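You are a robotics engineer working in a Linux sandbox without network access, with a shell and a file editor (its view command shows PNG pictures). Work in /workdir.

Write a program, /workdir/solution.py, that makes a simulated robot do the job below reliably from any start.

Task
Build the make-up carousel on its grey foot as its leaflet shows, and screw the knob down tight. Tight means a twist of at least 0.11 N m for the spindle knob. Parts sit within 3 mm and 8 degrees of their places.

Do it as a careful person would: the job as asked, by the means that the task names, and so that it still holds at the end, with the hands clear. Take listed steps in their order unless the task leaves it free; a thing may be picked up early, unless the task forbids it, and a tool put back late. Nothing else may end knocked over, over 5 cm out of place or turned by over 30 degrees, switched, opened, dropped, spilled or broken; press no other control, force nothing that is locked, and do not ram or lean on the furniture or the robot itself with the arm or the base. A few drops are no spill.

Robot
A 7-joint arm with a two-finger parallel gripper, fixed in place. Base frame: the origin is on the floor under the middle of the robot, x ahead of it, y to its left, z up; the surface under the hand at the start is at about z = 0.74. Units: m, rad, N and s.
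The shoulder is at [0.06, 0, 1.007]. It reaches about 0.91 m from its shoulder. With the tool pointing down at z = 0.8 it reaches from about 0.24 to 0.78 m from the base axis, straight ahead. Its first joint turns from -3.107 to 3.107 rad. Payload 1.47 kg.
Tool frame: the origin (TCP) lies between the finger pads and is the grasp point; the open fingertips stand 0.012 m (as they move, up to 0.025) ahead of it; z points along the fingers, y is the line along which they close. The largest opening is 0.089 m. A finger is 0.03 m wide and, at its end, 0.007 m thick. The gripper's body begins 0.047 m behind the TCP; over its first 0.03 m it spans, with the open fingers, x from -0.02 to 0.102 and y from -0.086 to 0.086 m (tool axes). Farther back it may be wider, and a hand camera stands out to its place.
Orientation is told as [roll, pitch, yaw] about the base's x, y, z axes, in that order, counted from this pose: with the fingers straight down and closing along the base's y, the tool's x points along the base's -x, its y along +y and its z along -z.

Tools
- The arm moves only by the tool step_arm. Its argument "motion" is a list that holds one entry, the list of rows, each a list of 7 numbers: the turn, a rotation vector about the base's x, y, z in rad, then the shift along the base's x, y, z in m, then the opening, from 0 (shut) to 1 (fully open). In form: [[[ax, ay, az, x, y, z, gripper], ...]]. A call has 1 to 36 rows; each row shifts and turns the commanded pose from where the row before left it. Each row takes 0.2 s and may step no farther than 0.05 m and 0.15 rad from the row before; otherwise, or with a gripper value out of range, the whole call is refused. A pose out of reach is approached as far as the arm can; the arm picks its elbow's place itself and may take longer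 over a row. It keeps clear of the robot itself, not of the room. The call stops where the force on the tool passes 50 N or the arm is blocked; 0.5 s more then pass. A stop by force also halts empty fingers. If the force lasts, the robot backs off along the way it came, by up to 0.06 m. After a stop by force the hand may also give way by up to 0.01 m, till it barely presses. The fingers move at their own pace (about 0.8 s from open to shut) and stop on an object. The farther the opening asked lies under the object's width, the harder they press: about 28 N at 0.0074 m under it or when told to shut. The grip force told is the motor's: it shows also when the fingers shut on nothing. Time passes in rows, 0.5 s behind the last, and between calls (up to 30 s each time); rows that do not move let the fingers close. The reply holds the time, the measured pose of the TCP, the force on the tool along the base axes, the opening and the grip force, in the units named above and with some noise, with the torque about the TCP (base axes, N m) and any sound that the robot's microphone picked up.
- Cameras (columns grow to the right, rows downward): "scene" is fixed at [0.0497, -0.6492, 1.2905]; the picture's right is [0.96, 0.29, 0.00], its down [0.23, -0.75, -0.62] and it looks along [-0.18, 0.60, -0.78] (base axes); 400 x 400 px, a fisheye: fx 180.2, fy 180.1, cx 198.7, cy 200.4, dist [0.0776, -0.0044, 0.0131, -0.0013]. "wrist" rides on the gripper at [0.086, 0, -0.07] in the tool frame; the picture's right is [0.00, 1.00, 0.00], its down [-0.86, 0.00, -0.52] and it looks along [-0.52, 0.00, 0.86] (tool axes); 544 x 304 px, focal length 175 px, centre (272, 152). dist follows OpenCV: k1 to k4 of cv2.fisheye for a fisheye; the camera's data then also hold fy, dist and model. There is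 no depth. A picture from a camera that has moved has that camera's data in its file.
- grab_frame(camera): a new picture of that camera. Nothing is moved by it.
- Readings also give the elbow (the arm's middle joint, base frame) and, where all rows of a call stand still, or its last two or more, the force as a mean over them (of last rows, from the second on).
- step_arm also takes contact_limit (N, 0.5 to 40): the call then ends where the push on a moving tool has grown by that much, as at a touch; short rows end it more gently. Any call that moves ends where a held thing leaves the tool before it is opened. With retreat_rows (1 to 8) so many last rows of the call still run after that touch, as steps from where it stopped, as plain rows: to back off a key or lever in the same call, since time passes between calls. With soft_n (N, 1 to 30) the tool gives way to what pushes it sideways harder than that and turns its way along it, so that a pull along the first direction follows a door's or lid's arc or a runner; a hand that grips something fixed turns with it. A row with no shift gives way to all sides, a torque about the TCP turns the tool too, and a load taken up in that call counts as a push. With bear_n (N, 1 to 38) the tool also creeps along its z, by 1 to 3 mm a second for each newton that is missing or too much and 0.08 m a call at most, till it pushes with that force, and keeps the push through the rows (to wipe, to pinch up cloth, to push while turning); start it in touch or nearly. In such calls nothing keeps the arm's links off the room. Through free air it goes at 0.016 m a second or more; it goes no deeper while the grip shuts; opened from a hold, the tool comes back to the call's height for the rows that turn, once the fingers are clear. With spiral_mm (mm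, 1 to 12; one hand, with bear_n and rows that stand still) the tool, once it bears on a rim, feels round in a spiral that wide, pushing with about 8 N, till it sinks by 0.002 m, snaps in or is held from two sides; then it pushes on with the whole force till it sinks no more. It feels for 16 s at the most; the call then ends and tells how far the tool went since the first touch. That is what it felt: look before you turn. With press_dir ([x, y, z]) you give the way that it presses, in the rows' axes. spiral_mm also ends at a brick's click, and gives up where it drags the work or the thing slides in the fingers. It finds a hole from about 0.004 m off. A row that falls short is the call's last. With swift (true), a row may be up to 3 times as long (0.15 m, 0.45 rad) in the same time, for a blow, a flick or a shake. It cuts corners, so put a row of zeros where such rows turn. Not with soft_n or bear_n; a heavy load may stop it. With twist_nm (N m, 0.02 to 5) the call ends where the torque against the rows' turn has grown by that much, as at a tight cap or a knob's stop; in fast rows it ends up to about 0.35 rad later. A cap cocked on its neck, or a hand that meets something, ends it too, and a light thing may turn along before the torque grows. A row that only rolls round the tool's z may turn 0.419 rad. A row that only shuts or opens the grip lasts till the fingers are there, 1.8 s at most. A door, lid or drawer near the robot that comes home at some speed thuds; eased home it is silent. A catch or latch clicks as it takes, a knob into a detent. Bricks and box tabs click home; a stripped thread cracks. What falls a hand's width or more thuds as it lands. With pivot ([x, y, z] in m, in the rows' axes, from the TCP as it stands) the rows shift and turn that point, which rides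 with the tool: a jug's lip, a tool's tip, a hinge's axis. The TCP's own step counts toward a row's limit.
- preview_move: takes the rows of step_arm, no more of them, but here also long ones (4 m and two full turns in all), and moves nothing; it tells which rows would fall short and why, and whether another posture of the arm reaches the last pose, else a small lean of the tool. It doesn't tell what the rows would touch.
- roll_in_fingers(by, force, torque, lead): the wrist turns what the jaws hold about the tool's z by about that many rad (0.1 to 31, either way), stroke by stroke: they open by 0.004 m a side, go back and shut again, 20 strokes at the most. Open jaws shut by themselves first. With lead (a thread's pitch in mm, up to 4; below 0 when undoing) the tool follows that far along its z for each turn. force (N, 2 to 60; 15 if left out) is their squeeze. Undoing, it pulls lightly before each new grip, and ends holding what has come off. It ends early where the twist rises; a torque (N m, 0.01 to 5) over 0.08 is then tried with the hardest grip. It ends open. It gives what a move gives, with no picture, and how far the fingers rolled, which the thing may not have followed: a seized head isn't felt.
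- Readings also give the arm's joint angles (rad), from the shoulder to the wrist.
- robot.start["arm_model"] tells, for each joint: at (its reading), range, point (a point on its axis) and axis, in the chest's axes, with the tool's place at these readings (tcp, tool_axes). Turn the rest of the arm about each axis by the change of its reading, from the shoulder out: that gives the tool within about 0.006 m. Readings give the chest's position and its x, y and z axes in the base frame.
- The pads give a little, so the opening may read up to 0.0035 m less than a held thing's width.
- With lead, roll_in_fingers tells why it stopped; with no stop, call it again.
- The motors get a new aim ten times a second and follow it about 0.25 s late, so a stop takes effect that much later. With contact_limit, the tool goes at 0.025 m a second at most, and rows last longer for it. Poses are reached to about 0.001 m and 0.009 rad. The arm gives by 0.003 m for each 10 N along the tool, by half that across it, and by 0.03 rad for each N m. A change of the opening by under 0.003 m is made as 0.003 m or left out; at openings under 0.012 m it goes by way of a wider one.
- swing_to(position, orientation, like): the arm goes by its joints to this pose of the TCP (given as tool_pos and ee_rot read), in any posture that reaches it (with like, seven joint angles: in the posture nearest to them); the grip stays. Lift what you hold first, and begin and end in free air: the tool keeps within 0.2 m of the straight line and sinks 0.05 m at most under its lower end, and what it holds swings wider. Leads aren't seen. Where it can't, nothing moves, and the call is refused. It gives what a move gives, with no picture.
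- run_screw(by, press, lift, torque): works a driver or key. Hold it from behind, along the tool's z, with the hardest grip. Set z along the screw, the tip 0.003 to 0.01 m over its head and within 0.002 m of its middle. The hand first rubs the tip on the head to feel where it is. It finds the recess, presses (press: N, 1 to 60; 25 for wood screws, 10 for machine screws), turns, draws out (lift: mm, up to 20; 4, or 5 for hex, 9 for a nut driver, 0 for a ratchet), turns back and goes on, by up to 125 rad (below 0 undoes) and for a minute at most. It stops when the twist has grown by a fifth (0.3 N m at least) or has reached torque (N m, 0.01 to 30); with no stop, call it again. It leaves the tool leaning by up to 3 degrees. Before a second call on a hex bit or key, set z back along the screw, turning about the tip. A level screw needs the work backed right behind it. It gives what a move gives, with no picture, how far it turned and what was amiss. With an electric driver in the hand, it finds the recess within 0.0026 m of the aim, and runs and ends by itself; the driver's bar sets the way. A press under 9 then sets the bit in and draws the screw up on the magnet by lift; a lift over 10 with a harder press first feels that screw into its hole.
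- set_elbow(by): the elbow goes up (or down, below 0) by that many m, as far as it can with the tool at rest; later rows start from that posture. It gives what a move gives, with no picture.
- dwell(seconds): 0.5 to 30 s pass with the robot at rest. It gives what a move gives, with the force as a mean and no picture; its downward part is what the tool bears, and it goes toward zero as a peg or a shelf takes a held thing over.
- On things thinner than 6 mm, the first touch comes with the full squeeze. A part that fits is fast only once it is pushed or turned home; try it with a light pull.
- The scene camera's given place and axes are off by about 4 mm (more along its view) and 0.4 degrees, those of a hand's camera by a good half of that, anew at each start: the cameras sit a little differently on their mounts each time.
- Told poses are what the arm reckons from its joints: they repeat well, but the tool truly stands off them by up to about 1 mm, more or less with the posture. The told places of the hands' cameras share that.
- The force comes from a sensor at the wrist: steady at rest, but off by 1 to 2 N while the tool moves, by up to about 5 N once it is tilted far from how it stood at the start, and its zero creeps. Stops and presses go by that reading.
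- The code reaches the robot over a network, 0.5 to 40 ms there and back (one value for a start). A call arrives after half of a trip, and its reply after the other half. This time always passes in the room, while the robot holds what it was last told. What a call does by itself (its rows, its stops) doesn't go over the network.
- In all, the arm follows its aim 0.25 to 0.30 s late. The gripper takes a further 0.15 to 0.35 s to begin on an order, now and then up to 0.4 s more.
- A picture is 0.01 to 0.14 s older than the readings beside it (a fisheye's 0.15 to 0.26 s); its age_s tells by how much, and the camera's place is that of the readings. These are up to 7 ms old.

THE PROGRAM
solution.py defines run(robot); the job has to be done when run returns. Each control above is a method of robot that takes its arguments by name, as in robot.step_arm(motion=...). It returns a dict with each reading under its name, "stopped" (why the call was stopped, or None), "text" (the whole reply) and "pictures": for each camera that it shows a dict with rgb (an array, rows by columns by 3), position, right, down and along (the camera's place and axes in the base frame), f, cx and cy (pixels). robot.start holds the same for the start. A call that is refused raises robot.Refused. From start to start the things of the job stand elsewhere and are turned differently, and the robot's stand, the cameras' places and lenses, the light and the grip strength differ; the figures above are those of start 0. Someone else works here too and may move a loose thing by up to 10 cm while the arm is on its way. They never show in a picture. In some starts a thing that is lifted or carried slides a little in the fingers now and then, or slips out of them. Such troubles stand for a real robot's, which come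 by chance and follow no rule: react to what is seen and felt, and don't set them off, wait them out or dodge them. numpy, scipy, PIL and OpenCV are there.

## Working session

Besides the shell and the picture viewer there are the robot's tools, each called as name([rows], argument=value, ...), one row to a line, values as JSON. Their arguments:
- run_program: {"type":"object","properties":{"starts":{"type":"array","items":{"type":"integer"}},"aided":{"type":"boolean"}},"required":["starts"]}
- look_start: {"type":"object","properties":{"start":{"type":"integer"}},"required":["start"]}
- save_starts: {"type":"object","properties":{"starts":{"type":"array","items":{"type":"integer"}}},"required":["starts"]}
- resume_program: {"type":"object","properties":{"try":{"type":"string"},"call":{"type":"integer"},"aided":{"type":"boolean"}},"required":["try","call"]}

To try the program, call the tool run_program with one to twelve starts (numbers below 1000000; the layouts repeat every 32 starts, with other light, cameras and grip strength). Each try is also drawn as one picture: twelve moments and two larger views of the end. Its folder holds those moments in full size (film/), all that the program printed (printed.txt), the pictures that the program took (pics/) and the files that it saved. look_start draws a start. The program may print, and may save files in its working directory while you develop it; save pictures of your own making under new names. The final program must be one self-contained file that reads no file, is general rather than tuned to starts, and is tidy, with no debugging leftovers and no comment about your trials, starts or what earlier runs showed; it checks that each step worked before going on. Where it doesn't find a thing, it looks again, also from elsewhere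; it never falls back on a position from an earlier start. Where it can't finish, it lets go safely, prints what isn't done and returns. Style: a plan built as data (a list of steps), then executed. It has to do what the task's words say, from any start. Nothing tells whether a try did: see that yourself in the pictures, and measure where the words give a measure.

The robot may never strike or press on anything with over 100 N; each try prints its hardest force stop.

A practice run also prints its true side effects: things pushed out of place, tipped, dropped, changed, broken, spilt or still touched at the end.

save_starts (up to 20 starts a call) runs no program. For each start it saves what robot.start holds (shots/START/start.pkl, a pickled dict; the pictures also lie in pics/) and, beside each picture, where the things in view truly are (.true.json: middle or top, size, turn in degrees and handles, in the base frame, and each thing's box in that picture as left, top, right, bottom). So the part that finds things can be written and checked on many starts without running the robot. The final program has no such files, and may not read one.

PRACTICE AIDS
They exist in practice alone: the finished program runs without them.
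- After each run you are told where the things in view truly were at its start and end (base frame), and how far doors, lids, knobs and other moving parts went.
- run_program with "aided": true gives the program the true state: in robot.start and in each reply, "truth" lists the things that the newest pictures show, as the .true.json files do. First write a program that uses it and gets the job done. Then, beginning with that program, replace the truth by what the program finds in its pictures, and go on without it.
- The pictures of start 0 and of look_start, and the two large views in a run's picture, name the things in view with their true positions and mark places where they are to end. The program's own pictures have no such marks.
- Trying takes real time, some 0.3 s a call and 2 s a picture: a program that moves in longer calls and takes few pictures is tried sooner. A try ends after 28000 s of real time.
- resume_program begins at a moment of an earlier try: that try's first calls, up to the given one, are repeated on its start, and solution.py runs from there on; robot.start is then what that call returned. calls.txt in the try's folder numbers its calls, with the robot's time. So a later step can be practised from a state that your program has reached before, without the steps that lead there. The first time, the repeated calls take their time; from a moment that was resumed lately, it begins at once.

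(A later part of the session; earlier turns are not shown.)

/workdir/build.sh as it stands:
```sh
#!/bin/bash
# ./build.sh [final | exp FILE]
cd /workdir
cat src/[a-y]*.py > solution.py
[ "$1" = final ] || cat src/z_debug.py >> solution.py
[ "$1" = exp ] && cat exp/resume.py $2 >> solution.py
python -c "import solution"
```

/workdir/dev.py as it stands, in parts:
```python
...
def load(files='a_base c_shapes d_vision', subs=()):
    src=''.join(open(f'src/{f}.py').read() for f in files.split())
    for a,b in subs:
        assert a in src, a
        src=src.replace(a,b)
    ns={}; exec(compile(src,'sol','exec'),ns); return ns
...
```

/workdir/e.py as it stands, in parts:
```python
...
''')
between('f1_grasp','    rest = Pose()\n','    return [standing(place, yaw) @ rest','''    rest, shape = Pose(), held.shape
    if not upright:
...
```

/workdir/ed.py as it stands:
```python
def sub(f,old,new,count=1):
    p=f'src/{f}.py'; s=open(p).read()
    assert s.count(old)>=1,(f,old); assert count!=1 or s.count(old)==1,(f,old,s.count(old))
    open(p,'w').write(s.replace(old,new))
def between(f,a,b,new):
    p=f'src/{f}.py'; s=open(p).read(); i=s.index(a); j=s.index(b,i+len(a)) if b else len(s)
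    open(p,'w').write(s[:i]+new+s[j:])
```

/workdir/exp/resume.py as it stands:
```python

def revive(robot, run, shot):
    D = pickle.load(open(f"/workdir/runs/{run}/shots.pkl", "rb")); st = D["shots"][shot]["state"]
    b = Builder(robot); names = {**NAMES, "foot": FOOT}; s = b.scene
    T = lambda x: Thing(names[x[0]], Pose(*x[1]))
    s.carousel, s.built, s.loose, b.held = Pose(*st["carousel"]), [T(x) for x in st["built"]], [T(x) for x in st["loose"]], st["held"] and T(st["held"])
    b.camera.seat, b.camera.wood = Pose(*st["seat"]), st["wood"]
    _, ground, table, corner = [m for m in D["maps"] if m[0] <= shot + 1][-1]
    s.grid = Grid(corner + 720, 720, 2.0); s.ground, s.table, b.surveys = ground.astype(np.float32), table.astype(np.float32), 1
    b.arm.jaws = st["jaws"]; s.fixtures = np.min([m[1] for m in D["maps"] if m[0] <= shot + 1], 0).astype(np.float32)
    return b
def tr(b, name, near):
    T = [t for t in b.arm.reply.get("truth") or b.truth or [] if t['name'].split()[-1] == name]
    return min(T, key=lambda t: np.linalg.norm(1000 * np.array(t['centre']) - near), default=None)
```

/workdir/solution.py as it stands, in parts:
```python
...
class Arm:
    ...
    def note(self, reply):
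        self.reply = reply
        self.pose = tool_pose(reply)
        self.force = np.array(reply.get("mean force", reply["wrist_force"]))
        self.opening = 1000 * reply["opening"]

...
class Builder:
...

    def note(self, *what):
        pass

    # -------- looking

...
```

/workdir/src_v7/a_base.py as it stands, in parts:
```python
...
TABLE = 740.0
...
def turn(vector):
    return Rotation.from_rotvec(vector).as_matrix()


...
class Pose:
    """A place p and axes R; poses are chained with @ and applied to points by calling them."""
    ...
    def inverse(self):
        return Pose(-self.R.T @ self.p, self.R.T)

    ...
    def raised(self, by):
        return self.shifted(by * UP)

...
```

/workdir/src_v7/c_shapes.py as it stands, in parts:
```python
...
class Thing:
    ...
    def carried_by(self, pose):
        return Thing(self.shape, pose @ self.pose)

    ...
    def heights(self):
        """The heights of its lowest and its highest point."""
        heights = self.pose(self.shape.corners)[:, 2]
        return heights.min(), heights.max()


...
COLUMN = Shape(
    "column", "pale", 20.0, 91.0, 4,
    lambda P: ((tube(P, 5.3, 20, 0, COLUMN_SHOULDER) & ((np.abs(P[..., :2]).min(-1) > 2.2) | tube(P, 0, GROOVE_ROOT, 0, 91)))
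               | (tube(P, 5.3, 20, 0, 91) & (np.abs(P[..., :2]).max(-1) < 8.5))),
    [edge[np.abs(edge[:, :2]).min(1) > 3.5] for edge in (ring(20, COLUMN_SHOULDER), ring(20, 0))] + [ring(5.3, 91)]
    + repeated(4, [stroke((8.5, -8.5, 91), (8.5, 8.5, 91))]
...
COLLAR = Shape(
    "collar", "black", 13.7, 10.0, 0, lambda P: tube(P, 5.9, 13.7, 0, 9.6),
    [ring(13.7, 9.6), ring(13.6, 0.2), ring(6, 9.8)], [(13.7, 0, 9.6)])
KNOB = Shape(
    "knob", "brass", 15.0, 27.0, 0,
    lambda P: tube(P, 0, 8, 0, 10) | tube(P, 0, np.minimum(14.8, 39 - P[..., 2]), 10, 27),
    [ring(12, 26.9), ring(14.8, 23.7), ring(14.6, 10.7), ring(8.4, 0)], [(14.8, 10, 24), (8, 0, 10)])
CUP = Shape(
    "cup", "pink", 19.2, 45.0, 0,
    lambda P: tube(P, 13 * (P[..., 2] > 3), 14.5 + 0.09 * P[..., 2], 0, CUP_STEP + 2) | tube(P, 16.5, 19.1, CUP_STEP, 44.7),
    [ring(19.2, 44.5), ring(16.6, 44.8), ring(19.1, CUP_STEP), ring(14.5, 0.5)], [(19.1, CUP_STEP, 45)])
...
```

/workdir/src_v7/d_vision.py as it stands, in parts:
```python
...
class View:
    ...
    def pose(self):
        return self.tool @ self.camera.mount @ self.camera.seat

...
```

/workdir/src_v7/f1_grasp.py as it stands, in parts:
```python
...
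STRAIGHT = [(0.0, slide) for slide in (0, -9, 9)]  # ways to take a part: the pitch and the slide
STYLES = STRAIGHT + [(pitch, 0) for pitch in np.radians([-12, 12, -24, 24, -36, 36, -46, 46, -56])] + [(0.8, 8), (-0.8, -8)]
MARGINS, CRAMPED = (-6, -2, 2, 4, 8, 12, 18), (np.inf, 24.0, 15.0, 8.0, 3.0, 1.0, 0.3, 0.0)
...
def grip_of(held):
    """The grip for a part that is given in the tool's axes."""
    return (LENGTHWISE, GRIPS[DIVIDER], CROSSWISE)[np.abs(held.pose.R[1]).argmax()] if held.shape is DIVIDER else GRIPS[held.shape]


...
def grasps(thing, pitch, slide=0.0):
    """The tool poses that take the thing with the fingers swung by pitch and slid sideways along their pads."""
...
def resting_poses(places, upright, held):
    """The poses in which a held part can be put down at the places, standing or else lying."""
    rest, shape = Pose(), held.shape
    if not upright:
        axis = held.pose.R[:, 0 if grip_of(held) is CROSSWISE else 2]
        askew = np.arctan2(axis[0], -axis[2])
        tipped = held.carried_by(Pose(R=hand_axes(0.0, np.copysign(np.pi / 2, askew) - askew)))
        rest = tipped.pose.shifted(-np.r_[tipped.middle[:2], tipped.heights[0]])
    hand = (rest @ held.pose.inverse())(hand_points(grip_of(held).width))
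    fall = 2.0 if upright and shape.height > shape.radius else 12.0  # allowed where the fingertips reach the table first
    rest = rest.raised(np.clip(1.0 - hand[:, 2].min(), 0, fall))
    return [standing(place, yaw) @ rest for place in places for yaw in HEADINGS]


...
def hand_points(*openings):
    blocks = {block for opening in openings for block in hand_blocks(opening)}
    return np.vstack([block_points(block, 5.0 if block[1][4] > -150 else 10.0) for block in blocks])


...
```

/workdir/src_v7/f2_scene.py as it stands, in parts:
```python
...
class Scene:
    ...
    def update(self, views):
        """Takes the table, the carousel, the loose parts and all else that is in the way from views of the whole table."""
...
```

```bash
cd /workdir && cat > t44.py <<'E'
import dev,numpy as np,sys
ns=dev.load(dev.ALL); globals().update({k:v for k,v in ns.items() if not k.startswith('__')})
np.set_printoptions(suppress=True,precision=1,linewidth=200)
for shape,tilt in ((KNOB,90),(KNOB,110),(CUP,90),(CUP,82),(COLUMN,90),(COLLAR,90)):
    t=Thing(shape,Pose(R=turn([0,np.radians(tilt),0]))); t.pose=t.pose.raised(TABLE-t.heights[0])
    print(shape.name,tilt)
    for pitch in (-46,-36,36,46,56):
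        out=[]
        for slide in (-8,-5,0,3,5,8):
            for tool in grasps(t,np.radians(pitch),slide):
                if abs(tool.R[2,1])<0.01 and tool.R[:,2]@t.pose.R[:,2]<0:
                    held=t.carried_by(tool.inverse()); g=grip_of(held)
                    a=tool(hand_points(g.width,g.width+g.play))[:,2].min()-TABLE
                    up=held.pose.inverse(); b=up(hand_points(g.width,g.width+8))[:,2].min()
                    out.append(f'{slide}:({a:.1f},{b:.1f},{np.degrees(np.pi-up.tilt):.0f})')
        print('  ',pitch,*out)
E
python t44.py
```

```text
knob 90
   -46 -8:(0.8,2.4,44) -5:(2.9,0.4,44) 0:(6.5,-3.1,44) 3:(8.7,-5.2,44) 5:(10.1,-6.6,44) 8:(12.3,-8.7,44)
   -36 -8:(1.8,-16.6,54) -5:(3.6,-19.1,54) 0:(6.5,-23.1,54) 3:(8.3,-25.5,54) 5:(9.5,-27.1,54) 8:(11.2,-29.6,54)
   36 -8:(11.2,-10.1,54) -5:(9.5,-7.7,54) 0:(6.5,-3.7,54) 3:(4.8,-1.2,54) 5:(3.6,0.4,54) 8:(1.8,2.8,54)
   46 -8:(9.9,-8.7,44) -5:(7.8,-6.6,44) 0:(4.2,-3.1,44) 3:(2.0,-1.0,44) 5:(0.6,0.4,44) 8:(-1.6,2.4,44)
   56 -8:(-10.5,-6.5,34) -5:(-13.0,-4.8,34) 0:(-17.1,-2.0,34) 3:(-19.6,-0.3,34) 5:(-21.3,0.8,34) 8:(-23.8,2.5,34)
knob 110
   -46 -8:(1.8,-40.5,64) -5:(4.0,-43.2,64) 0:(7.6,-47.7,64) 3:(9.7,-50.4,64) 5:(11.2,-52.2,64) 8:(13.3,-54.9,64)
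   -36 -8:(2.9,-61.5,74) -5:(4.7,-64.4,74) 0:(7.6,-69.2,74) 3:(9.4,-72.1,74) 5:(10.5,-74.0,74) 8:(12.3,-76.9,74)
   36 -8:(12.3,-26.4,74) -5:(10.5,-23.5,74) 0:(7.6,-18.7,74) 3:(5.8,-15.8,74) 5:(4.7,-13.9,74) 8:(2.9,-11.0,74)
   46 -8:(11.0,-13.7,64) -5:(8.8,-11.0,64) 0:(5.2,-6.5,64) 3:(3.1,-3.8,64) 5:(1.6,-2.0,64) 8:(-0.5,0.7,64)
   56 -8:(-9.4,-13.0,54) -5:(-11.9,-10.6,54) 0:(-16.1,-6.6,54) 3:(-18.5,-4.1,54) 5:(-20.2,-2.5,54) 8:(-22.7,-0.1,54)
cup 90
   -46 -8:(2.2,20.3,44) -5:(4.4,18.2,44) 0:(8.0,14.8,44) 3:(10.1,12.7,44) 5:(11.6,11.3,44) 8:(13.7,9.2,44)
   -36 -8:(3.3,2.0,54) -5:(5.0,-0.4,54) 0:(8.0,-4.5,54) 3:(9.7,-6.9,54) 5:(10.9,-8.5,54) 8:(12.7,-11.0,54)
   36 -8:(12.7,8.8,54) -5:(10.9,11.3,54) 0:(8.0,15.3,54) 3:(6.2,17.7,54) 5:(5.0,19.3,54) 8:(3.3,21.8,54)
   46 -8:(11.0,9.2,44) -5:(8.8,11.3,44) 0:(5.2,14.8,44) 3:(3.0,16.9,44) 5:(1.6,18.2,44) 8:(-0.6,20.3,44)
   56 -8:(-9.4,10.3,34) -5:(-11.9,12.0,34) 0:(-16.0,14.8,34) 3:(-18.5,16.5,34) 5:(-20.1,17.6,34) 8:(-22.6,19.3,34)
cup 82
   -46 -8:(4.2,21.2,36) -5:(6.3,19.4,36) 0:(9.9,16.5,36) 3:(12.1,14.7,36) 5:(13.5,13.5,36) 8:(15.7,11.8,36)
   -36 -8:(5.2,19.4,46) -5:(7.0,17.2,46) 0:(9.9,13.6,46) 3:(11.7,11.5,46) 5:(12.9,10.0,46) 8:(14.6,7.9,46)
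   36 -8:(14.6,10.7,46) -5:(12.9,12.8,46) 0:(9.9,16.4,46) 3:(8.2,18.6,46) 5:(7.0,20.0,46) 8:(5.2,22.2,46)
   46 -8:(12.9,11.8,36) -5:(10.7,13.5,36) 0:(7.1,16.5,36) 3:(5.0,18.2,36) 5:(3.5,19.4,36) 8:(1.4,21.2,36)
   56 -8:(-7.4,13.4,26) -5:(-9.9,14.7,26) 0:(-14.1,16.9,26) 3:(-16.5,18.2,26) 5:(-18.2,19.1,26) 8:(-20.7,20.4,26)
column 90
   -46 -8:(-0.9,57.2,44) -5:(1.3,55.1,44) 0:(4.9,51.6,44) 3:(7.1,49.6,44) 5:(8.5,48.2,44) 8:(10.7,46.1,44)
   -36 -8:(0.2,40.2,54) -5:(2.0,37.8,54) 0:(4.9,33.8,54) 3:(6.7,31.3,54) 5:(7.8,29.7,54) 8:(9.6,27.3,54)
   36 -8:(9.6,47.1,54) -5:(7.8,49.6,54) 0:(4.9,53.6,54) 3:(3.1,56.0,54) 5:(2.0,57.6,54) 8:(0.2,60.1,54)
   46 -8:(7.8,46.1,44) -5:(5.6,48.2,44) 0:(2.1,51.6,44) 3:(-0.1,53.7,44) 5:(-1.5,55.1,44) 8:(-3.7,57.2,44)
   56 -8:(-12.5,45.7,34) -5:(-15.0,47.4,34) 0:(-19.1,50.2,34) 3:(-21.6,51.8,34) 5:(-23.3,53.0,34) 8:(-25.8,54.6,34)
collar 90
   -46 -8:(3.7,-9.4,44) -5:(5.9,-11.5,44) 0:(9.5,-15.0,44) 3:(11.7,-17.1,44) 5:(13.1,-18.5,44) 8:(15.3,-20.5,44)
   -36 -8:(4.8,-29.8,54) -5:(6.6,-32.2,54) 0:(9.5,-36.3,54) 3:(11.3,-38.7,54) 5:(12.4,-40.3,54) 8:(14.2,-42.7,54)
   36 -8:(14.2,-23.4,54) -5:(12.4,-21.0,54) 0:(9.5,-16.9,54) 3:(7.7,-14.5,54) 5:(6.6,-12.9,54) 8:(4.8,-10.4,54)
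   46 -8:(13.0,-20.5,44) -5:(10.8,-18.5,44) 0:(7.2,-15.0,44) 3:(5.1,-12.9,44) 5:(3.6,-11.5,44) 8:(1.5,-9.4,44)
   56 -8:(-7.5,-16.9,34) -5:(-9.9,-15.3,34) 0:(-14.1,-12.5,34) 3:(-16.6,-10.8,34) 5:(-18.2,-9.7,34) 8:(-20.7,-8.0,34)
```

```bash
cd /workdir && python - <<'E'
from ed import *
sub('f1_grasp',"[(0.8, 8), (-0.8, -8)]","[(0.63, 7), (0.8, 3), (-0.8, -6)]")
sub('f1_grasp',"fall = 2.0 if upright","fall = 3.0 if upright")
E
python t39.py 045_start226:236
```

```text
045_start226:236 knob [500. -62. 755.] tilt 93 way 2.6 1s up 1 0.0 [ 438. -226.  756.] top 31 
```

```bash
cd /workdir && ./build.sh && cat > final.py <<'E'
import re,glob
s=''.join(open(f).read() for f in sorted(glob.glob('src/[a-y]*.py')))
s=s.replace('    def note(self, *what):\n        pass\n\n','')
s=re.sub(r'^ *(if touched: )?self\.note\(".*\n','',s,flags=re.M)
open('solution.py','w').write(s)
E
```

```text
(no output)
```

run_program(starts=[320,321,322,323,324,325,326,327,328,329,330,331], aided=true)

```text
start 320: the program ran to its end; ended at 1418 s after 789 calls; force stops 0; side effects: none; picture: runs/046_start320/film.png
truly, at the start (base frame, m): carousel foot middle [0.451, -0.114, 0.812], turned -179.0 degrees; turntable dish middle [0.329, 0.072, 0.752], turned -173.0 degrees; grooved column middle [0.468, -0.54, 0.785], turned 91.0 degrees; dish divider middle [0.515, -0.335, 0.775], turned 180.0 degrees; dish divider middle [0.515, -0.375, 0.775], turned 180.0 degrees; dish divider middle [0.515, -0.415, 0.775], turned 180.0 degrees; dish divider middle [0.515, -0.455, 0.775], turned 180.0 degrees; cup deck middle [0.519, 0.053, 0.748], turned -92.0 degrees; brush cup middle [0.445, -0.263, 0.762], turned -164.0 degrees; brush cup middle [0.286, -0.587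, 0.762], turned 48.0 degrees; brush cup middle [0.554, -0.221, 0.762], turned 180.0 degrees; brush cup middle [0.421, -0.358, 0.762], turned -134.0 degrees; bearing ball middle [0.294, -0.1, 0.748], turned -92.0 degrees; bearing ball middle [0.388, -0.462, 0.748], turned -108.0 degrees; bearing ball middle [0.29, -0.155, 0.748], turned -34.0 degrees; bearing ball middle [0.368, -0.405, 0.748], turned 172.0 degrees
truly, at the end (base frame, m): turntable dish middle [0.451, -0.114, 0.78], turned 168.0 degrees; dish divider middle [0.491, -0.094, 0.802], turned 27.0 degrees; dish divider middle [0.471, -0.156, 0.802], turned -63.0 degrees; dish divider middle [0.41, -0.135, 0.802], turned -153.0 degrees; cup deck middle [0.45, -0.114, 0.865], turned -155.0 degrees; brush cup middle [0.492, -0.13, 0.864], turned -119.0 degrees; brush cup middle [0.435, -0.155, 0.864], turned 74.0 degrees; brush cup middle [0.409, -0.099, 0.864], turned -157.0 degrees; brush cup middle [0.466, -0.073, 0.864], turned -4.0 degrees; spindle collar middle [0.451, -0.114, 0.868], turned -99.0 degrees; spindle knob middle [0.451, -0.115, 0.888], turned 26.0 degrees; carousel leaflet middle [0.736, -0.101, 0.873], turned -86.0 degrees; divider block middle [0.515, -0.395, 0.748], turned -90.0 degrees

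start 321: the program ran to its end; ended at 1824 s after 1007 calls; force stops 0; side effects: none; picture: runs/046_start321/film.png
truly, at the start (base frame, m): carousel foot middle [0.476, -0.125, 0.812], turned 177.0 degrees; turntable dish middle [0.329, 0.084, 0.752], turned -96.0 degrees; grooved column middle [0.332, -0.39, 0.785], turned 163.0 degrees; dish divider middle [0.515, -0.285, 0.775], turned -180.0 degrees; dish divider middle [0.515, -0.325, 0.775], turned -180.0 degrees; dish divider middle [0.515, -0.365, 0.775], turned -180.0 degrees; dish divider middle [0.515, -0.405, 0.775], turned -180.0 degrees; cup deck middle [0.538, 0.072, 0.748], turned -89.0 degrees; brush cup middle [0.325, -0.071, 0.762], turned 3.0 degrees; brush cup middle [0.342, -0.301, 0.762], turned -125.0 degrees; brush cup middle [0.42, -0.324, 0.762], turned 84.0 degrees; brush cup middle [0.285, -0.575, 0.762], turned 122.0 degrees; bearing ball middle [0.313, -0.117, 0.748], turned 133.0 degrees; bearing ball middle [0.362, -0.134, 0.748], turned -63.0 degrees; bearing ball middle [0.423, -0.227, 0.748], turned -90.0 degrees; bearing ball middle [0.568, -0.229, 0.748], turned -122.0 degrees
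truly, at the end (base frame, m): turntable dish middle [0.477, -0.125, 0.78], turned -147.0 degrees; dish divider middle [0.515, -0.099, 0.802], turned 33.0 degrees; dish divider middle [0.502, -0.164, 0.802], turned -57.0 degrees; cup deck middle [0.477, -0.124, 0.865], turned -147.0 degrees; brush cup middle [0.52, -0.134, 0.864], turned -40.0 degrees; brush cup middle [0.486, -0.082, 0.864], turned 7.0 degrees; brush cup middle [0.434, -0.115, 0.864], turned 133.0 degrees; brush cup middle [0.468, -0.167, 0.864], turned 110.0 degrees; spindle collar middle [0.476, -0.125, 0.868], turned -169.0 degrees; spindle knob middle [0.477, -0.125, 0.888], turned -22.0 degrees; carousel leaflet middle [0.744, -0.122, 0.873], turned -96.0 degrees; divider block middle [0.515, -0.344, 0.748], turned -90.0 degrees; ball block middle [0.26, -0.32, 0.746], turned -90.0 degrees
truly, parts that move: light switch rocker turns from -7 (shut) to 7 (open) degrees: 7 at the start, 7 to 7 on the way, 7 at the end

start 322: the program ran to its end; ended at 1462 s after 801 calls; force stops 0; side effects: none; picture: runs/046_start322/film.png
truly, at the start (base frame, m): carousel foot middle [0.521, 0.416, 0.812], turned -86.0 degrees; turntable dish middle [0.414, 0.611, 0.752], turned -93.0 degrees; grooved column middle [0.47, 0.104, 0.785], turned -179.0 degrees; dish divider middle [0.615, 0.295, 0.775], turned 174.0 degrees; dish divider middle [0.611, 0.255, 0.775], turned 174.0 degrees; dish divider middle [0.606, 0.215, 0.775], turned 174.0 degrees; dish divider middle [0.602, 0.175, 0.775], turned 174.0 degrees; cup deck middle [0.641, 0.607, 0.748], turned -178.0 degrees; brush cup middle [0.535, 0.038, 0.762], turned -159.0 degrees; brush cup middle [0.721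, 0.085, 0.762], turned -66.0 degrees; brush cup middle [0.45, 0.291, 0.762], turned -66.0 degrees; brush cup middle [0.423, 0.174, 0.762], turned -159.0 degrees; bearing ball middle [0.35, 0.043, 0.748], turned 90.0 degrees; bearing ball middle [0.372, 0.478, 0.748], turned 95.0 degrees; spindle collar middle [0.41, 0.354, 0.745], turned -108.0 degrees; spindle knob middle [0.67, 0.493, 0.753], turned -70.0 degrees
truly, at the end (base frame, m): carousel foot middle [0.521, 0.417, 0.812], turned -86.0 degrees; turntable dish middle [0.521, 0.417, 0.78], turned -89.0 degrees; grooved column middle [0.521, 0.417, 0.817], turned -174.0 degrees; dish divider middle [0.517, 0.463, 0.802], turned 94.0 degrees; dish divider middle [0.567, 0.421, 0.802], turned 4.0 degrees; dish divider middle [0.475, 0.413, 0.802], turned -175.0 degrees; dish divider middle [0.525, 0.372, 0.802], turned -85.0 degrees; cup deck middle [0.521, 0.417, 0.865], turned -176.0 degrees; brush cup middle [0.492, 0.383, 0.864], turned -108.0 degrees; brush cup middle [0.554, 0.388, 0.864], turned -13.0 degrees; brush cup middle [0.55, 0.45, 0.864], turned 56.0 degrees; brush cup middle [0.488, 0.446, 0.864], turned 133.0 degrees; spindle collar middle [0.521, 0.417, 0.868], turned 78.0 degrees; spindle knob middle [0.521, 0.417, 0.888], turned 19.0 degrees; divider block middle [0.608, 0.235, 0.748], turned -96.0 degrees; ball block middle [0.36, 0.23, 0.746], turned -90.0 degrees

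start 323: the program ran to its end; ended at 1251 s after 679 calls; force stops 0; side effects: none; picture: runs/046_start323/film.png
truly, at the start (base frame, m): carousel foot middle [0.165, 0.51, 0.812], turned 162.0 degrees; turntable dish middle [-0.05, 0.376, 0.752], turned -10.0 degrees; grooved column middle [0.138, 0.366, 0.785], turned -105.0 degrees; dish divider middle [0.351, 0.583, 0.775], turned -103.0 degrees; dish divider middle [0.39, 0.575, 0.775], turned -103.0 degrees; dish divider middle [0.429, 0.566, 0.775], turned -103.0 degrees; dish divider middle [0.468, 0.557, 0.775], turned -103.0 degrees; cup deck middle [-0.038, 0.568, 0.748], turned 2.0 degrees; brush cup middle [0.107, 0.292, 0.762], turned -110.0 degrees; brush cup middle [0.619, 0.403, 0.762], turned -56.0 degrees; brush cup middle [0.271, 0.373, 0.762], turned -145.0 degrees; brush cup middle [0.577, 0.478, 0.762], turned 114.0 degrees; bearing ball middle [0.294, 0.494, 0.748], turned -37.0 degrees; bearing ball middle [0.301, 0.448, 0.748], turned 1.0 degrees; spindle collar middle [0.328, 0.391, 0.745], turned -97.0 degrees; spindle knob middle [0.207, 0.323, 0.753], turned -72.0 degrees
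truly, at the end (base frame, m): carousel foot middle [0.166, 0.511, 0.812], turned 162.0 degrees; turntable dish middle [0.165, 0.511, 0.78], turned -32.0 degrees; dish divider middle [0.141, 0.549, 0.802], turned 122.0 degrees; dish divider middle [0.204, 0.535, 0.802], turned 32.0 degrees; dish divider middle [0.127, 0.486, 0.802], turned -148.0 degrees; dish divider middle [0.189, 0.472, 0.802], turned -58.0 degrees; cup deck middle [0.165, 0.511, 0.865], turned 32.0 degrees; brush cup middle [0.156, 0.468, 0.864], turned -106.0 degrees; brush cup middle [0.208, 0.501, 0.864], turned -80.0 degrees; brush cup middle [0.122, 0.52, 0.864], turned -37.0 degrees; brush cup middle [0.175, 0.554, 0.864], turned 156.0 degrees; spindle collar middle [0.166, 0.51, 0.868], turned -68.0 degrees; spindle knob middle [0.166, 0.511, 0.888], turned 5.0 degrees; carousel leaflet middle [0.213, 0.782, 0.873], turned 8.0 degrees; divider block middle [0.409, 0.57, 0.748], turned -13.0 degrees; ball block middle [0.37, 0.31, 0.746], turned 0.0 degrees

start 324: the program ran to its end; ended at 1331 s after 742 calls; force stops 0; side effects: none; picture: runs/046_start324/film.png
truly, at the start (base frame, m): carousel foot middle [0.376, -0.174, 0.812], turned -84.0 degrees; turntable dish middle [0.31, 0.05, 0.752], turned 18.0 degrees; grooved column middle [0.388, -0.436, 0.785], turned -118.0 degrees; dish divider middle [0.545, -0.303, 0.775], turned 180.0 degrees; dish divider middle [0.545, -0.343, 0.775], turned 180.0 degrees; dish divider middle [0.544, -0.383, 0.775], turned 180.0 degrees; dish divider middle [0.544, -0.423, 0.775], turned 180.0 degrees; cup deck middle [0.521, 0.042, 0.748], turned 99.0 degrees; brush cup middle [0.565, -0.196, 0.762], turned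 5.0 degrees; brush cup middle [0.31, -0.629, 0.762], turned 35.0 degrees; brush cup middle [0.32, -0.43, 0.762], turned 14.0 degrees; brush cup middle [0.454, -0.537, 0.762], turned 111.0 degrees; bearing ball middle [0.386, -0.563, 0.748], turned 15.0 degrees; bearing ball middle [0.507, -0.122, 0.748], turned -67.0 degrees; bearing ball middle [0.443, -0.324, 0.748], turned -67.0 degrees; bearing ball middle [0.398, -0.382, 0.748], turned -73.0 degrees
truly, at the end (base frame, m): turntable dish middle [0.376, -0.173, 0.78], turned -4.0 degrees; dish divider middle [0.421, -0.165, 0.802], turned 9.0 degrees; dish divider middle [0.384, -0.218, 0.802], turned -80.0 degrees; dish divider middle [0.331, -0.181, 0.802], turned -169.0 degrees; cup deck middle [0.376, -0.173, 0.865], turned 100.0 degrees; brush cup middle [0.412, -0.198, 0.864], turned 94.0 degrees; brush cup middle [0.351, -0.209, 0.864], turned -1.0 degrees; brush cup middle [0.401, -0.137, 0.864], turned 126.0 degrees; brush cup middle [0.34, -0.148, 0.864], turned -178.0 degrees; spindle collar middle [0.375, -0.173, 0.868], turned -101.0 degrees; spindle knob middle [0.376, -0.173, 0.888], turned -18.0 degrees; ball block middle [0.26, -0.37, 0.746], turned -90.0 degrees; divider block middle [0.544, -0.363, 0.748], turned -90.0 degrees; carousel leaflet middle [0.757, -0.198, 0.873], turned -80.0 degrees

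start 325: the program ran to its end; ended at 1237 s after 681 calls; force stops 0; side effects: none; picture: runs/046_start325/film.png
truly, at the start (base frame, m): carousel foot middle [0.43, -0.174, 0.812], turned -80.0 degrees; turntable dish middle [0.309, 0.073, 0.752], turned 72.0 degrees; grooved column middle [0.306, -0.104, 0.785], turned -167.0 degrees; dish divider middle [0.483, -0.34, 0.775], turned 178.0 degrees; dish divider middle [0.482, -0.38, 0.775], turned 178.0 degrees; dish divider middle [0.481, -0.42, 0.775], turned 178.0 degrees; dish divider middle [0.48, -0.46, 0.775], turned 178.0 degrees; cup deck middle [0.506, 0.05, 0.748], turned -92.0 degrees; brush cup middle [0.554, -0.215, 0.762], turned 134.0 degrees; brush cup middle [0.386, -0.387, 0.762], turned -145.0 degrees; brush cup middle [0.526, -0.572, 0.762], turned 5.0 degrees; brush cup middle [0.389, -0.456, 0.762], turned -141.0 degrees; bearing ball middle [0.319, -0.222, 0.748], turned 65.0 degrees; bearing ball middle [0.447, -0.293, 0.748], turned -71.0 degrees; spindle collar middle [0.465, -0.534, 0.745], turned -80.0 degrees; spindle knob middle [0.396, -0.326, 0.753], turned -111.0 degrees
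truly, at the end (base frame, m): turntable dish middle [0.43, -0.174, 0.78], turned 23.0 degrees; dish divider middle [0.471, -0.153, 0.802], turned 28.0 degrees; dish divider middle [0.45, -0.215, 0.802], turned -63.0 degrees; dish divider middle [0.389, -0.195, 0.802], turned -154.0 degrees; cup deck middle [0.43, -0.174, 0.865], turned -153.0 degrees; brush cup middle [0.471, -0.187, 0.864], turned 177.0 degrees; brush cup middle [0.443, -0.132, 0.864], turned 151.0 degrees; brush cup middle [0.416, -0.216, 0.864], turned -13.0 degrees; brush cup middle [0.388, -0.16, 0.864], turned -97.0 degrees; spindle collar middle [0.43, -0.175, 0.868], turned -85.0 degrees; spindle knob middle [0.43, -0.174, 0.888], turned -107.0 degrees; divider block middle [0.482, -0.4, 0.748], turned -92.0 degrees; carousel leaflet middle [0.74, -0.259, 0.873], turned -82.0 degrees; ball block middle [0.26, -0.37, 0.746], turned -90.0 degrees

start 326: the program ran to its end; ended at 1206 s after 654 calls; force stops 0; side effects: none; picture: runs/046_start326/film.png
truly, at the start (base frame, m): carousel foot middle [0.448, 0.311, 0.812], turned -34.0 degrees; turntable dish middle [0.205, 0.387, 0.752], turned -51.0 degrees; grooved column middle [0.3, 0.288, 0.785], turned 43.0 degrees; dish divider middle [0.628, 0.253, 0.775], turned -114.0 degrees; dish divider middle [0.664, 0.236, 0.775], turned -114.0 degrees; dish divider middle [0.701, 0.22, 0.775], turned -114.0 degrees; dish divider middle [0.737, 0.204, 0.775], turned -114.0 degrees; cup deck middle [0.374, 0.512, 0.748], turned 128.0 degrees; brush cup middle [0.553, 0.072, 0.762], turned 6.0 degrees; brush cup middle [0.586, -0.03, 0.762], turned -54.0 degrees; brush cup middle [0.574, 0.154, 0.762],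 turned -40.0 degrees; brush cup middle [0.62, 0.107, 0.762], turned 43.0 degrees; bearing ball middle [0.55, 0.259, 0.748], turned -145.0 degrees; bearing ball middle [0.652, -0.036, 0.748], turned 19.0 degrees; bearing ball middle [0.387, 0.22, 0.748], turned 43.0 degrees; bearing ball middle [0.496, 0.125, 0.748], turned 26.0 degrees
truly, at the end (base frame, m): carousel foot middle [0.448, 0.311, 0.812], turned -34.0 degrees; turntable dish middle [0.449, 0.311, 0.78], turned -86.0 degrees; grooved column middle [0.449, 0.311, 0.817], turned -5.0 degrees; dish divider middle [0.453, 0.357, 0.802], turned 84.0 degrees; dish divider middle [0.494, 0.307, 0.802], turned -6.0 degrees; dish divider middle [0.403, 0.316, 0.802], turned 174.0 degrees; dish divider middle [0.444, 0.266, 0.802], turned -96.0 degrees; cup deck middle [0.448, 0.311, 0.865], turned 85.0 degrees; brush cup middle [0.415, 0.283, 0.864], turned 34.0 degrees; brush cup middle [0.42, 0.345, 0.864], turned 75.0 degrees; brush cup middle [0.483, 0.339, 0.864], turned -17.0 degrees; brush cup middle [0.476, 0.277, 0.864], turned 23.0 degrees; spindle collar middle [0.448, 0.311, 0.868], turned -59.0 degrees; spindle knob middle [0.448, 0.311, 0.888], turned 28.0 degrees; carousel leaflet middle [0.673, 0.527, 0.873], turned -40.0 degrees; divider block middle [0.682, 0.228, 0.748], turned -24.0 degrees

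start 327: the program ran to its end; ended at 1301 s after 702 calls; force stops 0; side effects: none; picture: runs/046_start327/film.png
truly, at the start (base frame, m): carousel foot middle [0.218, 0.432, 0.812], turned 74.0 degrees; turntable dish middle [0.021, 0.353, 0.752], turned 0.0 degrees; grooved column middle [0.613, 0.51, 0.785], turned -50.0 degrees; dish divider middle [0.381, 0.549, 0.775], turned -87.0 degrees; dish divider middle [0.421, 0.551, 0.775], turned -87.0 degrees; dish divider middle [0.461, 0.553, 0.775], turned -87.0 degrees; dish divider middle [0.501, 0.556, 0.775], turned -87.0 degrees; cup deck middle [0.02, 0.545, 0.748], turned 7.0 degrees; brush cup middle [0.473, 0.435, 0.762], turned 80.0 degrees; brush cup middle [0.241, 0.567, 0.762], turned 128.0 degrees; brush cup middle [0.577, 0.607, 0.762], turned -51.0 degrees; brush cup middle [0.642, 0.327, 0.762], turned 97.0 degrees; spindle collar middle [0.486, 0.367, 0.745], turned 34.0 degrees; spindle knob middle [0.186, 0.307, 0.753], turned 140.0 degrees
truly, at the end (base frame, m): carousel foot middle [0.218, 0.432, 0.812], turned 74.0 degrees; turntable dish middle [0.218, 0.432, 0.78], turned -109.0 degrees; grooved column middle [0.218, 0.432, 0.817], turned -67.0 degrees; dish divider middle [0.2, 0.475, 0.802], turned 112.0 degrees; dish divider middle [0.26, 0.45, 0.802], turned 23.0 degrees; dish divider middle [0.176, 0.415, 0.802], turned -158.0 degrees; dish divider middle [0.235, 0.39, 0.802], turned -67.0 degrees; cup deck middle [0.218, 0.432, 0.865], turned 22.0 degrees; brush cup middle [0.201, 0.392, 0.864], turned 109.0 degrees; brush cup middle [0.258, 0.415, 0.864], turned -3.0 degrees; brush cup middle [0.235, 0.473, 0.864], turned -28.0 degrees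; brush cup middle [0.177, 0.449, 0.864], turned -134.0 degrees; spindle collar middle [0.218, 0.432, 0.868], turned 7.0 degrees; spindle knob middle [0.218, 0.432, 0.888], turned -89.0 degrees; ball block middle [0.42, 0.31, 0.746], turned 0.0 degrees; divider block middle [0.441, 0.552, 0.748], turned 3.0 degrees

start 328: the program ran to its end; ended at 1318 s after 730 calls; force stops 0; side effects: none; picture: runs/046_start328/film.png
truly, at the start (base frame, m): carousel foot middle [0.283, 0.594, 0.812], turned -45.0 degrees; turntable dish middle [0.054, 0.667, 0.752], turned -45.0 degrees; grooved column middle [0.421, 0.67, 0.785], turned -45.0 degrees; dish divider middle [0.458, 0.531, 0.775], turned -131.0 degrees; dish divider middle [0.488, 0.505, 0.775], turned -131.0 degrees; dish divider middle [0.518, 0.479, 0.775], turned -131.0 degrees; dish divider middle [0.549, 0.453, 0.775], turned -131.0 degrees; cup deck middle [0.196, 0.8, 0.748], turned -46.0 degrees; brush cup middle [0.472, 0.291, 0.762], turned 65.0 degrees; brush cup middle [0.365, 0.405, 0.762], turned 180.0 degrees; brush cup middle [0.345, 0.486, 0.762], turned -6.0 degrees; brush cup middle [0.552, 0.36, 0.762], turned 47.0 degrees; bearing ball middle [0.399, 0.558, 0.748], turned -90.0 degrees; bearing ball middle [0.412, 0.368, 0.748], turned -87.0 degrees; bearing ball middle [0.312, 0.437, 0.748], turned 110.0 degrees; spindle collar middle [0.647, 0.443, 0.745], turned 2.0 degrees
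truly, at the end (base frame, m): carousel foot middle [0.283, 0.595, 0.812], turned -45.0 degrees; turntable dish middle [0.283, 0.595, 0.78], turned -74.0 degrees; grooved column middle [0.282, 0.595, 0.817], turned -64.0 degrees; dish divider middle [0.323, 0.616, 0.802], turned 29.0 degrees; dish divider middle [0.304, 0.554, 0.802], turned -61.0 degrees; dish divider middle [0.243, 0.573, 0.802], turned -151.0 degrees; cup deck middle [0.283, 0.595, 0.865], turned -154.0 degrees; brush cup middle [0.298, 0.636, 0.864], turned 106.0 degrees; brush cup middle [0.268, 0.553, 0.864], turned 23.0 degrees; brush cup middle [0.325, 0.58, 0.864], turned 32.0 degrees; brush cup middle [0.241, 0.609, 0.864], turned -3.0 degrees; spindle collar middle [0.283, 0.594, 0.868], turned -54.0 degrees; spindle knob middle [0.283, 0.595, 0.888], turned 66.0 degrees; carousel leaflet middle [0.516, 0.805, 0.873], turned -46.0 degrees; divider block middle [0.503, 0.492, 0.748], turned -40.0 degrees; ball block middle [0.304, 0.346, 0.746], turned -45.0 degrees

start 329: the program ran to its end; ended at 1532 s after 836 calls; force stops 0; side effects: none; picture: runs/046_start329/film.png
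truly, at the start (base frame, m): carousel foot middle [0.23, 0.514, 0.812], turned 46.0 degrees; turntable dish middle [0.024, 0.379, 0.752], turned -3.0 degrees; grooved column middle [0.594, 0.443, 0.785], turned 145.0 degrees; dish divider middle [0.424, 0.578, 0.775], turned -88.0 degrees; dish divider middle [0.464, 0.58, 0.775], turned -88.0 degrees; dish divider middle [0.504, 0.582, 0.775], turned -88.0 degrees; dish divider middle [0.544, 0.583, 0.775], turned -88.0 degrees; cup deck middle [0.033, 0.559, 0.748], turned -1.0 degrees; brush cup middle [0.234, 0.314, 0.762], turned -17.0 degrees; brush cup middle [0.37, 0.44, 0.762], turned 19.0 degrees; brush cup middle [0.515, 0.396, 0.762], turned 111.0 degrees; brush cup middle [0.374, 0.368, 0.762], turned 152.0 degrees; bearing ball middle [0.496, 0.266, 0.748], turned -159.0 degrees; bearing ball middle [0.288, 0.389, 0.748], turned -4.0 degrees; bearing ball middle [0.401, 0.494, 0.748], turned -9.0 degrees; bearing ball middle [0.532, 0.47, 0.748], turned -74.0 degrees
truly, at the end (base frame, m): carousel foot middle [0.23, 0.514, 0.812], turned 46.0 degrees; turntable dish middle [0.23, 0.514, 0.78], turned -47.0 degrees; grooved column middle [0.23, 0.514, 0.817], turned -150.0 degrees; dish divider middle [0.207, 0.554, 0.802], turned 121.0 degrees; dish divider middle [0.269, 0.538, 0.802], turned 31.0 degrees; dish divider middle [0.191, 0.492, 0.802], turned -151.0 degrees; dish divider middle [0.253, 0.475, 0.802], turned -60.0 degrees; cup deck middle [0.23, 0.514, 0.865], turned -59.0 degrees; brush cup middle [0.187, 0.525, 0.864], turned -88.0 degrees; brush cup middle [0.241, 0.556, 0.864], turned 2.0 degrees; brush cup middle [0.22, 0.471, 0.864], turned 144.0 degrees; brush cup middle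 [0.273, 0.503, 0.864], turned 105.0 degrees; spindle collar middle [0.23, 0.515, 0.868], turned 58.0 degrees; spindle knob middle [0.23, 0.514, 0.888], turned -104.0 degrees; carousel leaflet middle [0.157, 0.776, 0.873], turned -8.0 degrees; divider block middle [0.484, 0.581, 0.748], turned 3.0 degrees

start 330: the program ran to its end; ended at 1397 s after 757 calls; force stops 0; side effects: none; picture: runs/046_start330/film.png
truly, at the start (base frame, m): carousel foot middle [0.165, 0.544, 0.812], turned -75.0 degrees; turntable dish middle [-0.022, 0.442, 0.752], turned 0.0 degrees; grooved column middle [0.426, 0.494, 0.785], turned -29.0 degrees; dish divider middle [0.342, 0.633, 0.775], turned -92.0 degrees; dish divider middle [0.382, 0.632, 0.775], turned -92.0 degrees; dish divider middle [0.422, 0.63, 0.775], turned -92.0 degrees; dish divider middle [0.462, 0.629, 0.775], turned -92.0 degrees; cup deck middle [-0.033, 0.635, 0.748], turned -3.0 degrees; brush cup middle [0.147, 0.41, 0.762], turned 1.0 degrees; brush cup middle [0.526, 0.682, 0.762], turned 46.0 degrees; brush cup middle [0.291, 0.477, 0.762], turned 168.0 degrees; brush cup middle [0.226, 0.666, 0.762], turned -100.0 degrees; bearing ball middle [0.221, 0.422, 0.748], turned 5.0 degrees; spindle collar middle [0.527, 0.561, 0.745], turned 70.0 degrees; spindle knob middle [0.178, 0.345, 0.753], turned 149.0 degrees; ball block middle [0.37, 0.36, 0.746], turned 0.0 degrees
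truly, at the end (base frame, m): turntable dish middle [0.165, 0.545, 0.78], turned -13.0 degrees; dish divider middle [0.142, 0.584, 0.802], turned 121.0 degrees; dish divider middle [0.205, 0.568, 0.802], turned 31.0 degrees; dish divider middle [0.189, 0.506, 0.802], turned -59.0 degrees; cup deck middle [0.166, 0.545, 0.865], turned -59.0 degrees; brush cup middle [0.208, 0.534, 0.864], turned -110.0 degrees; brush cup middle [0.176, 0.588, 0.864], turned 65.0 degrees; brush cup middle [0.155, 0.503, 0.864], turned -130.0 degrees; brush cup middle [0.123, 0.556, 0.864], turned 162.0 degrees; spindle collar middle [0.165, 0.545, 0.868], turned 29.0 degrees; spindle knob middle [0.165, 0.544, 0.888], turned 153.0 degrees; carousel leaflet middle [0.141, 0.856, 0.873], turned -8.0 degrees; divider block middle [0.402, 0.631, 0.748], turned -2.0 degrees; ball block middle [0.37, 0.36, 0.746], turned 0.0 degrees

start 331: the program ran to its end; ended at 1552 s after 875 calls; force stops 0; side effects: none; picture: runs/046_start331/film.png
truly, at the start (base frame, m): carousel foot middle [0.328, 0.532, 0.812], turned -48.0 degrees; turntable dish middle [0.132, 0.613, 0.752], turned -42.0 degrees; grooved column middle [0.628, 0.301, 0.785], turned -109.0 degrees; dish divider middle [0.533, 0.48, 0.775], turned -135.0 degrees; dish divider middle [0.561, 0.451, 0.775], turned -135.0 degrees; dish divider middle [0.59, 0.423, 0.775], turned -135.0 degrees; dish divider middle [0.618, 0.395, 0.775], turned -135.0 degrees; cup deck middle [0.257, 0.766, 0.748], turned -47.0 degrees; brush cup middle [0.229, 0.453, 0.762], turned 141.0 degrees; brush cup middle [0.477, 0.401, 0.762], turned -171.0 degrees; brush cup middle [0.534, 0.336, 0.762], turned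 117.0 degrees; brush cup middle [0.503, 0.24, 0.762], turned -10.0 degrees; bearing ball middle [0.301, 0.664, 0.748], turned -23.0 degrees; bearing ball middle [0.188, 0.503, 0.748], turned -178.0 degrees; spindle collar middle [0.707, 0.332, 0.745], turned 56.0 degrees; spindle knob middle [0.432, 0.459, 0.753], turned -103.0 degrees
truly, at the end (base frame, m): turntable dish middle [0.327, 0.532, 0.78], turned -63.0 degrees; dish divider middle [0.31, 0.574, 0.802], turned 114.0 degrees; dish divider middle [0.369, 0.55, 0.802], turned 24.0 degrees; cup deck middle [0.327, 0.532, 0.865], turned -68.0 degrees; brush cup middle [0.344, 0.572, 0.864], turned 175.0 degrees; brush cup middle [0.287, 0.549, 0.864], turned 121.0 degrees; brush cup middle [0.368, 0.515, 0.864], turned 80.0 degrees; brush cup middle [0.31, 0.491, 0.864], turned 31.0 degrees; spindle collar middle [0.327, 0.532, 0.868], turned -88.0 degrees; spindle knob middle [0.328, 0.532, 0.888], turned 11.0 degrees; carousel leaflet middle [0.628, 0.65, 0.873], turned -50.0 degrees; ball block middle [0.375, 0.276, 0.746], turned -45.0 degrees; divider block middle [0.575, 0.437, 0.748], turned -45.0 degrees
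```

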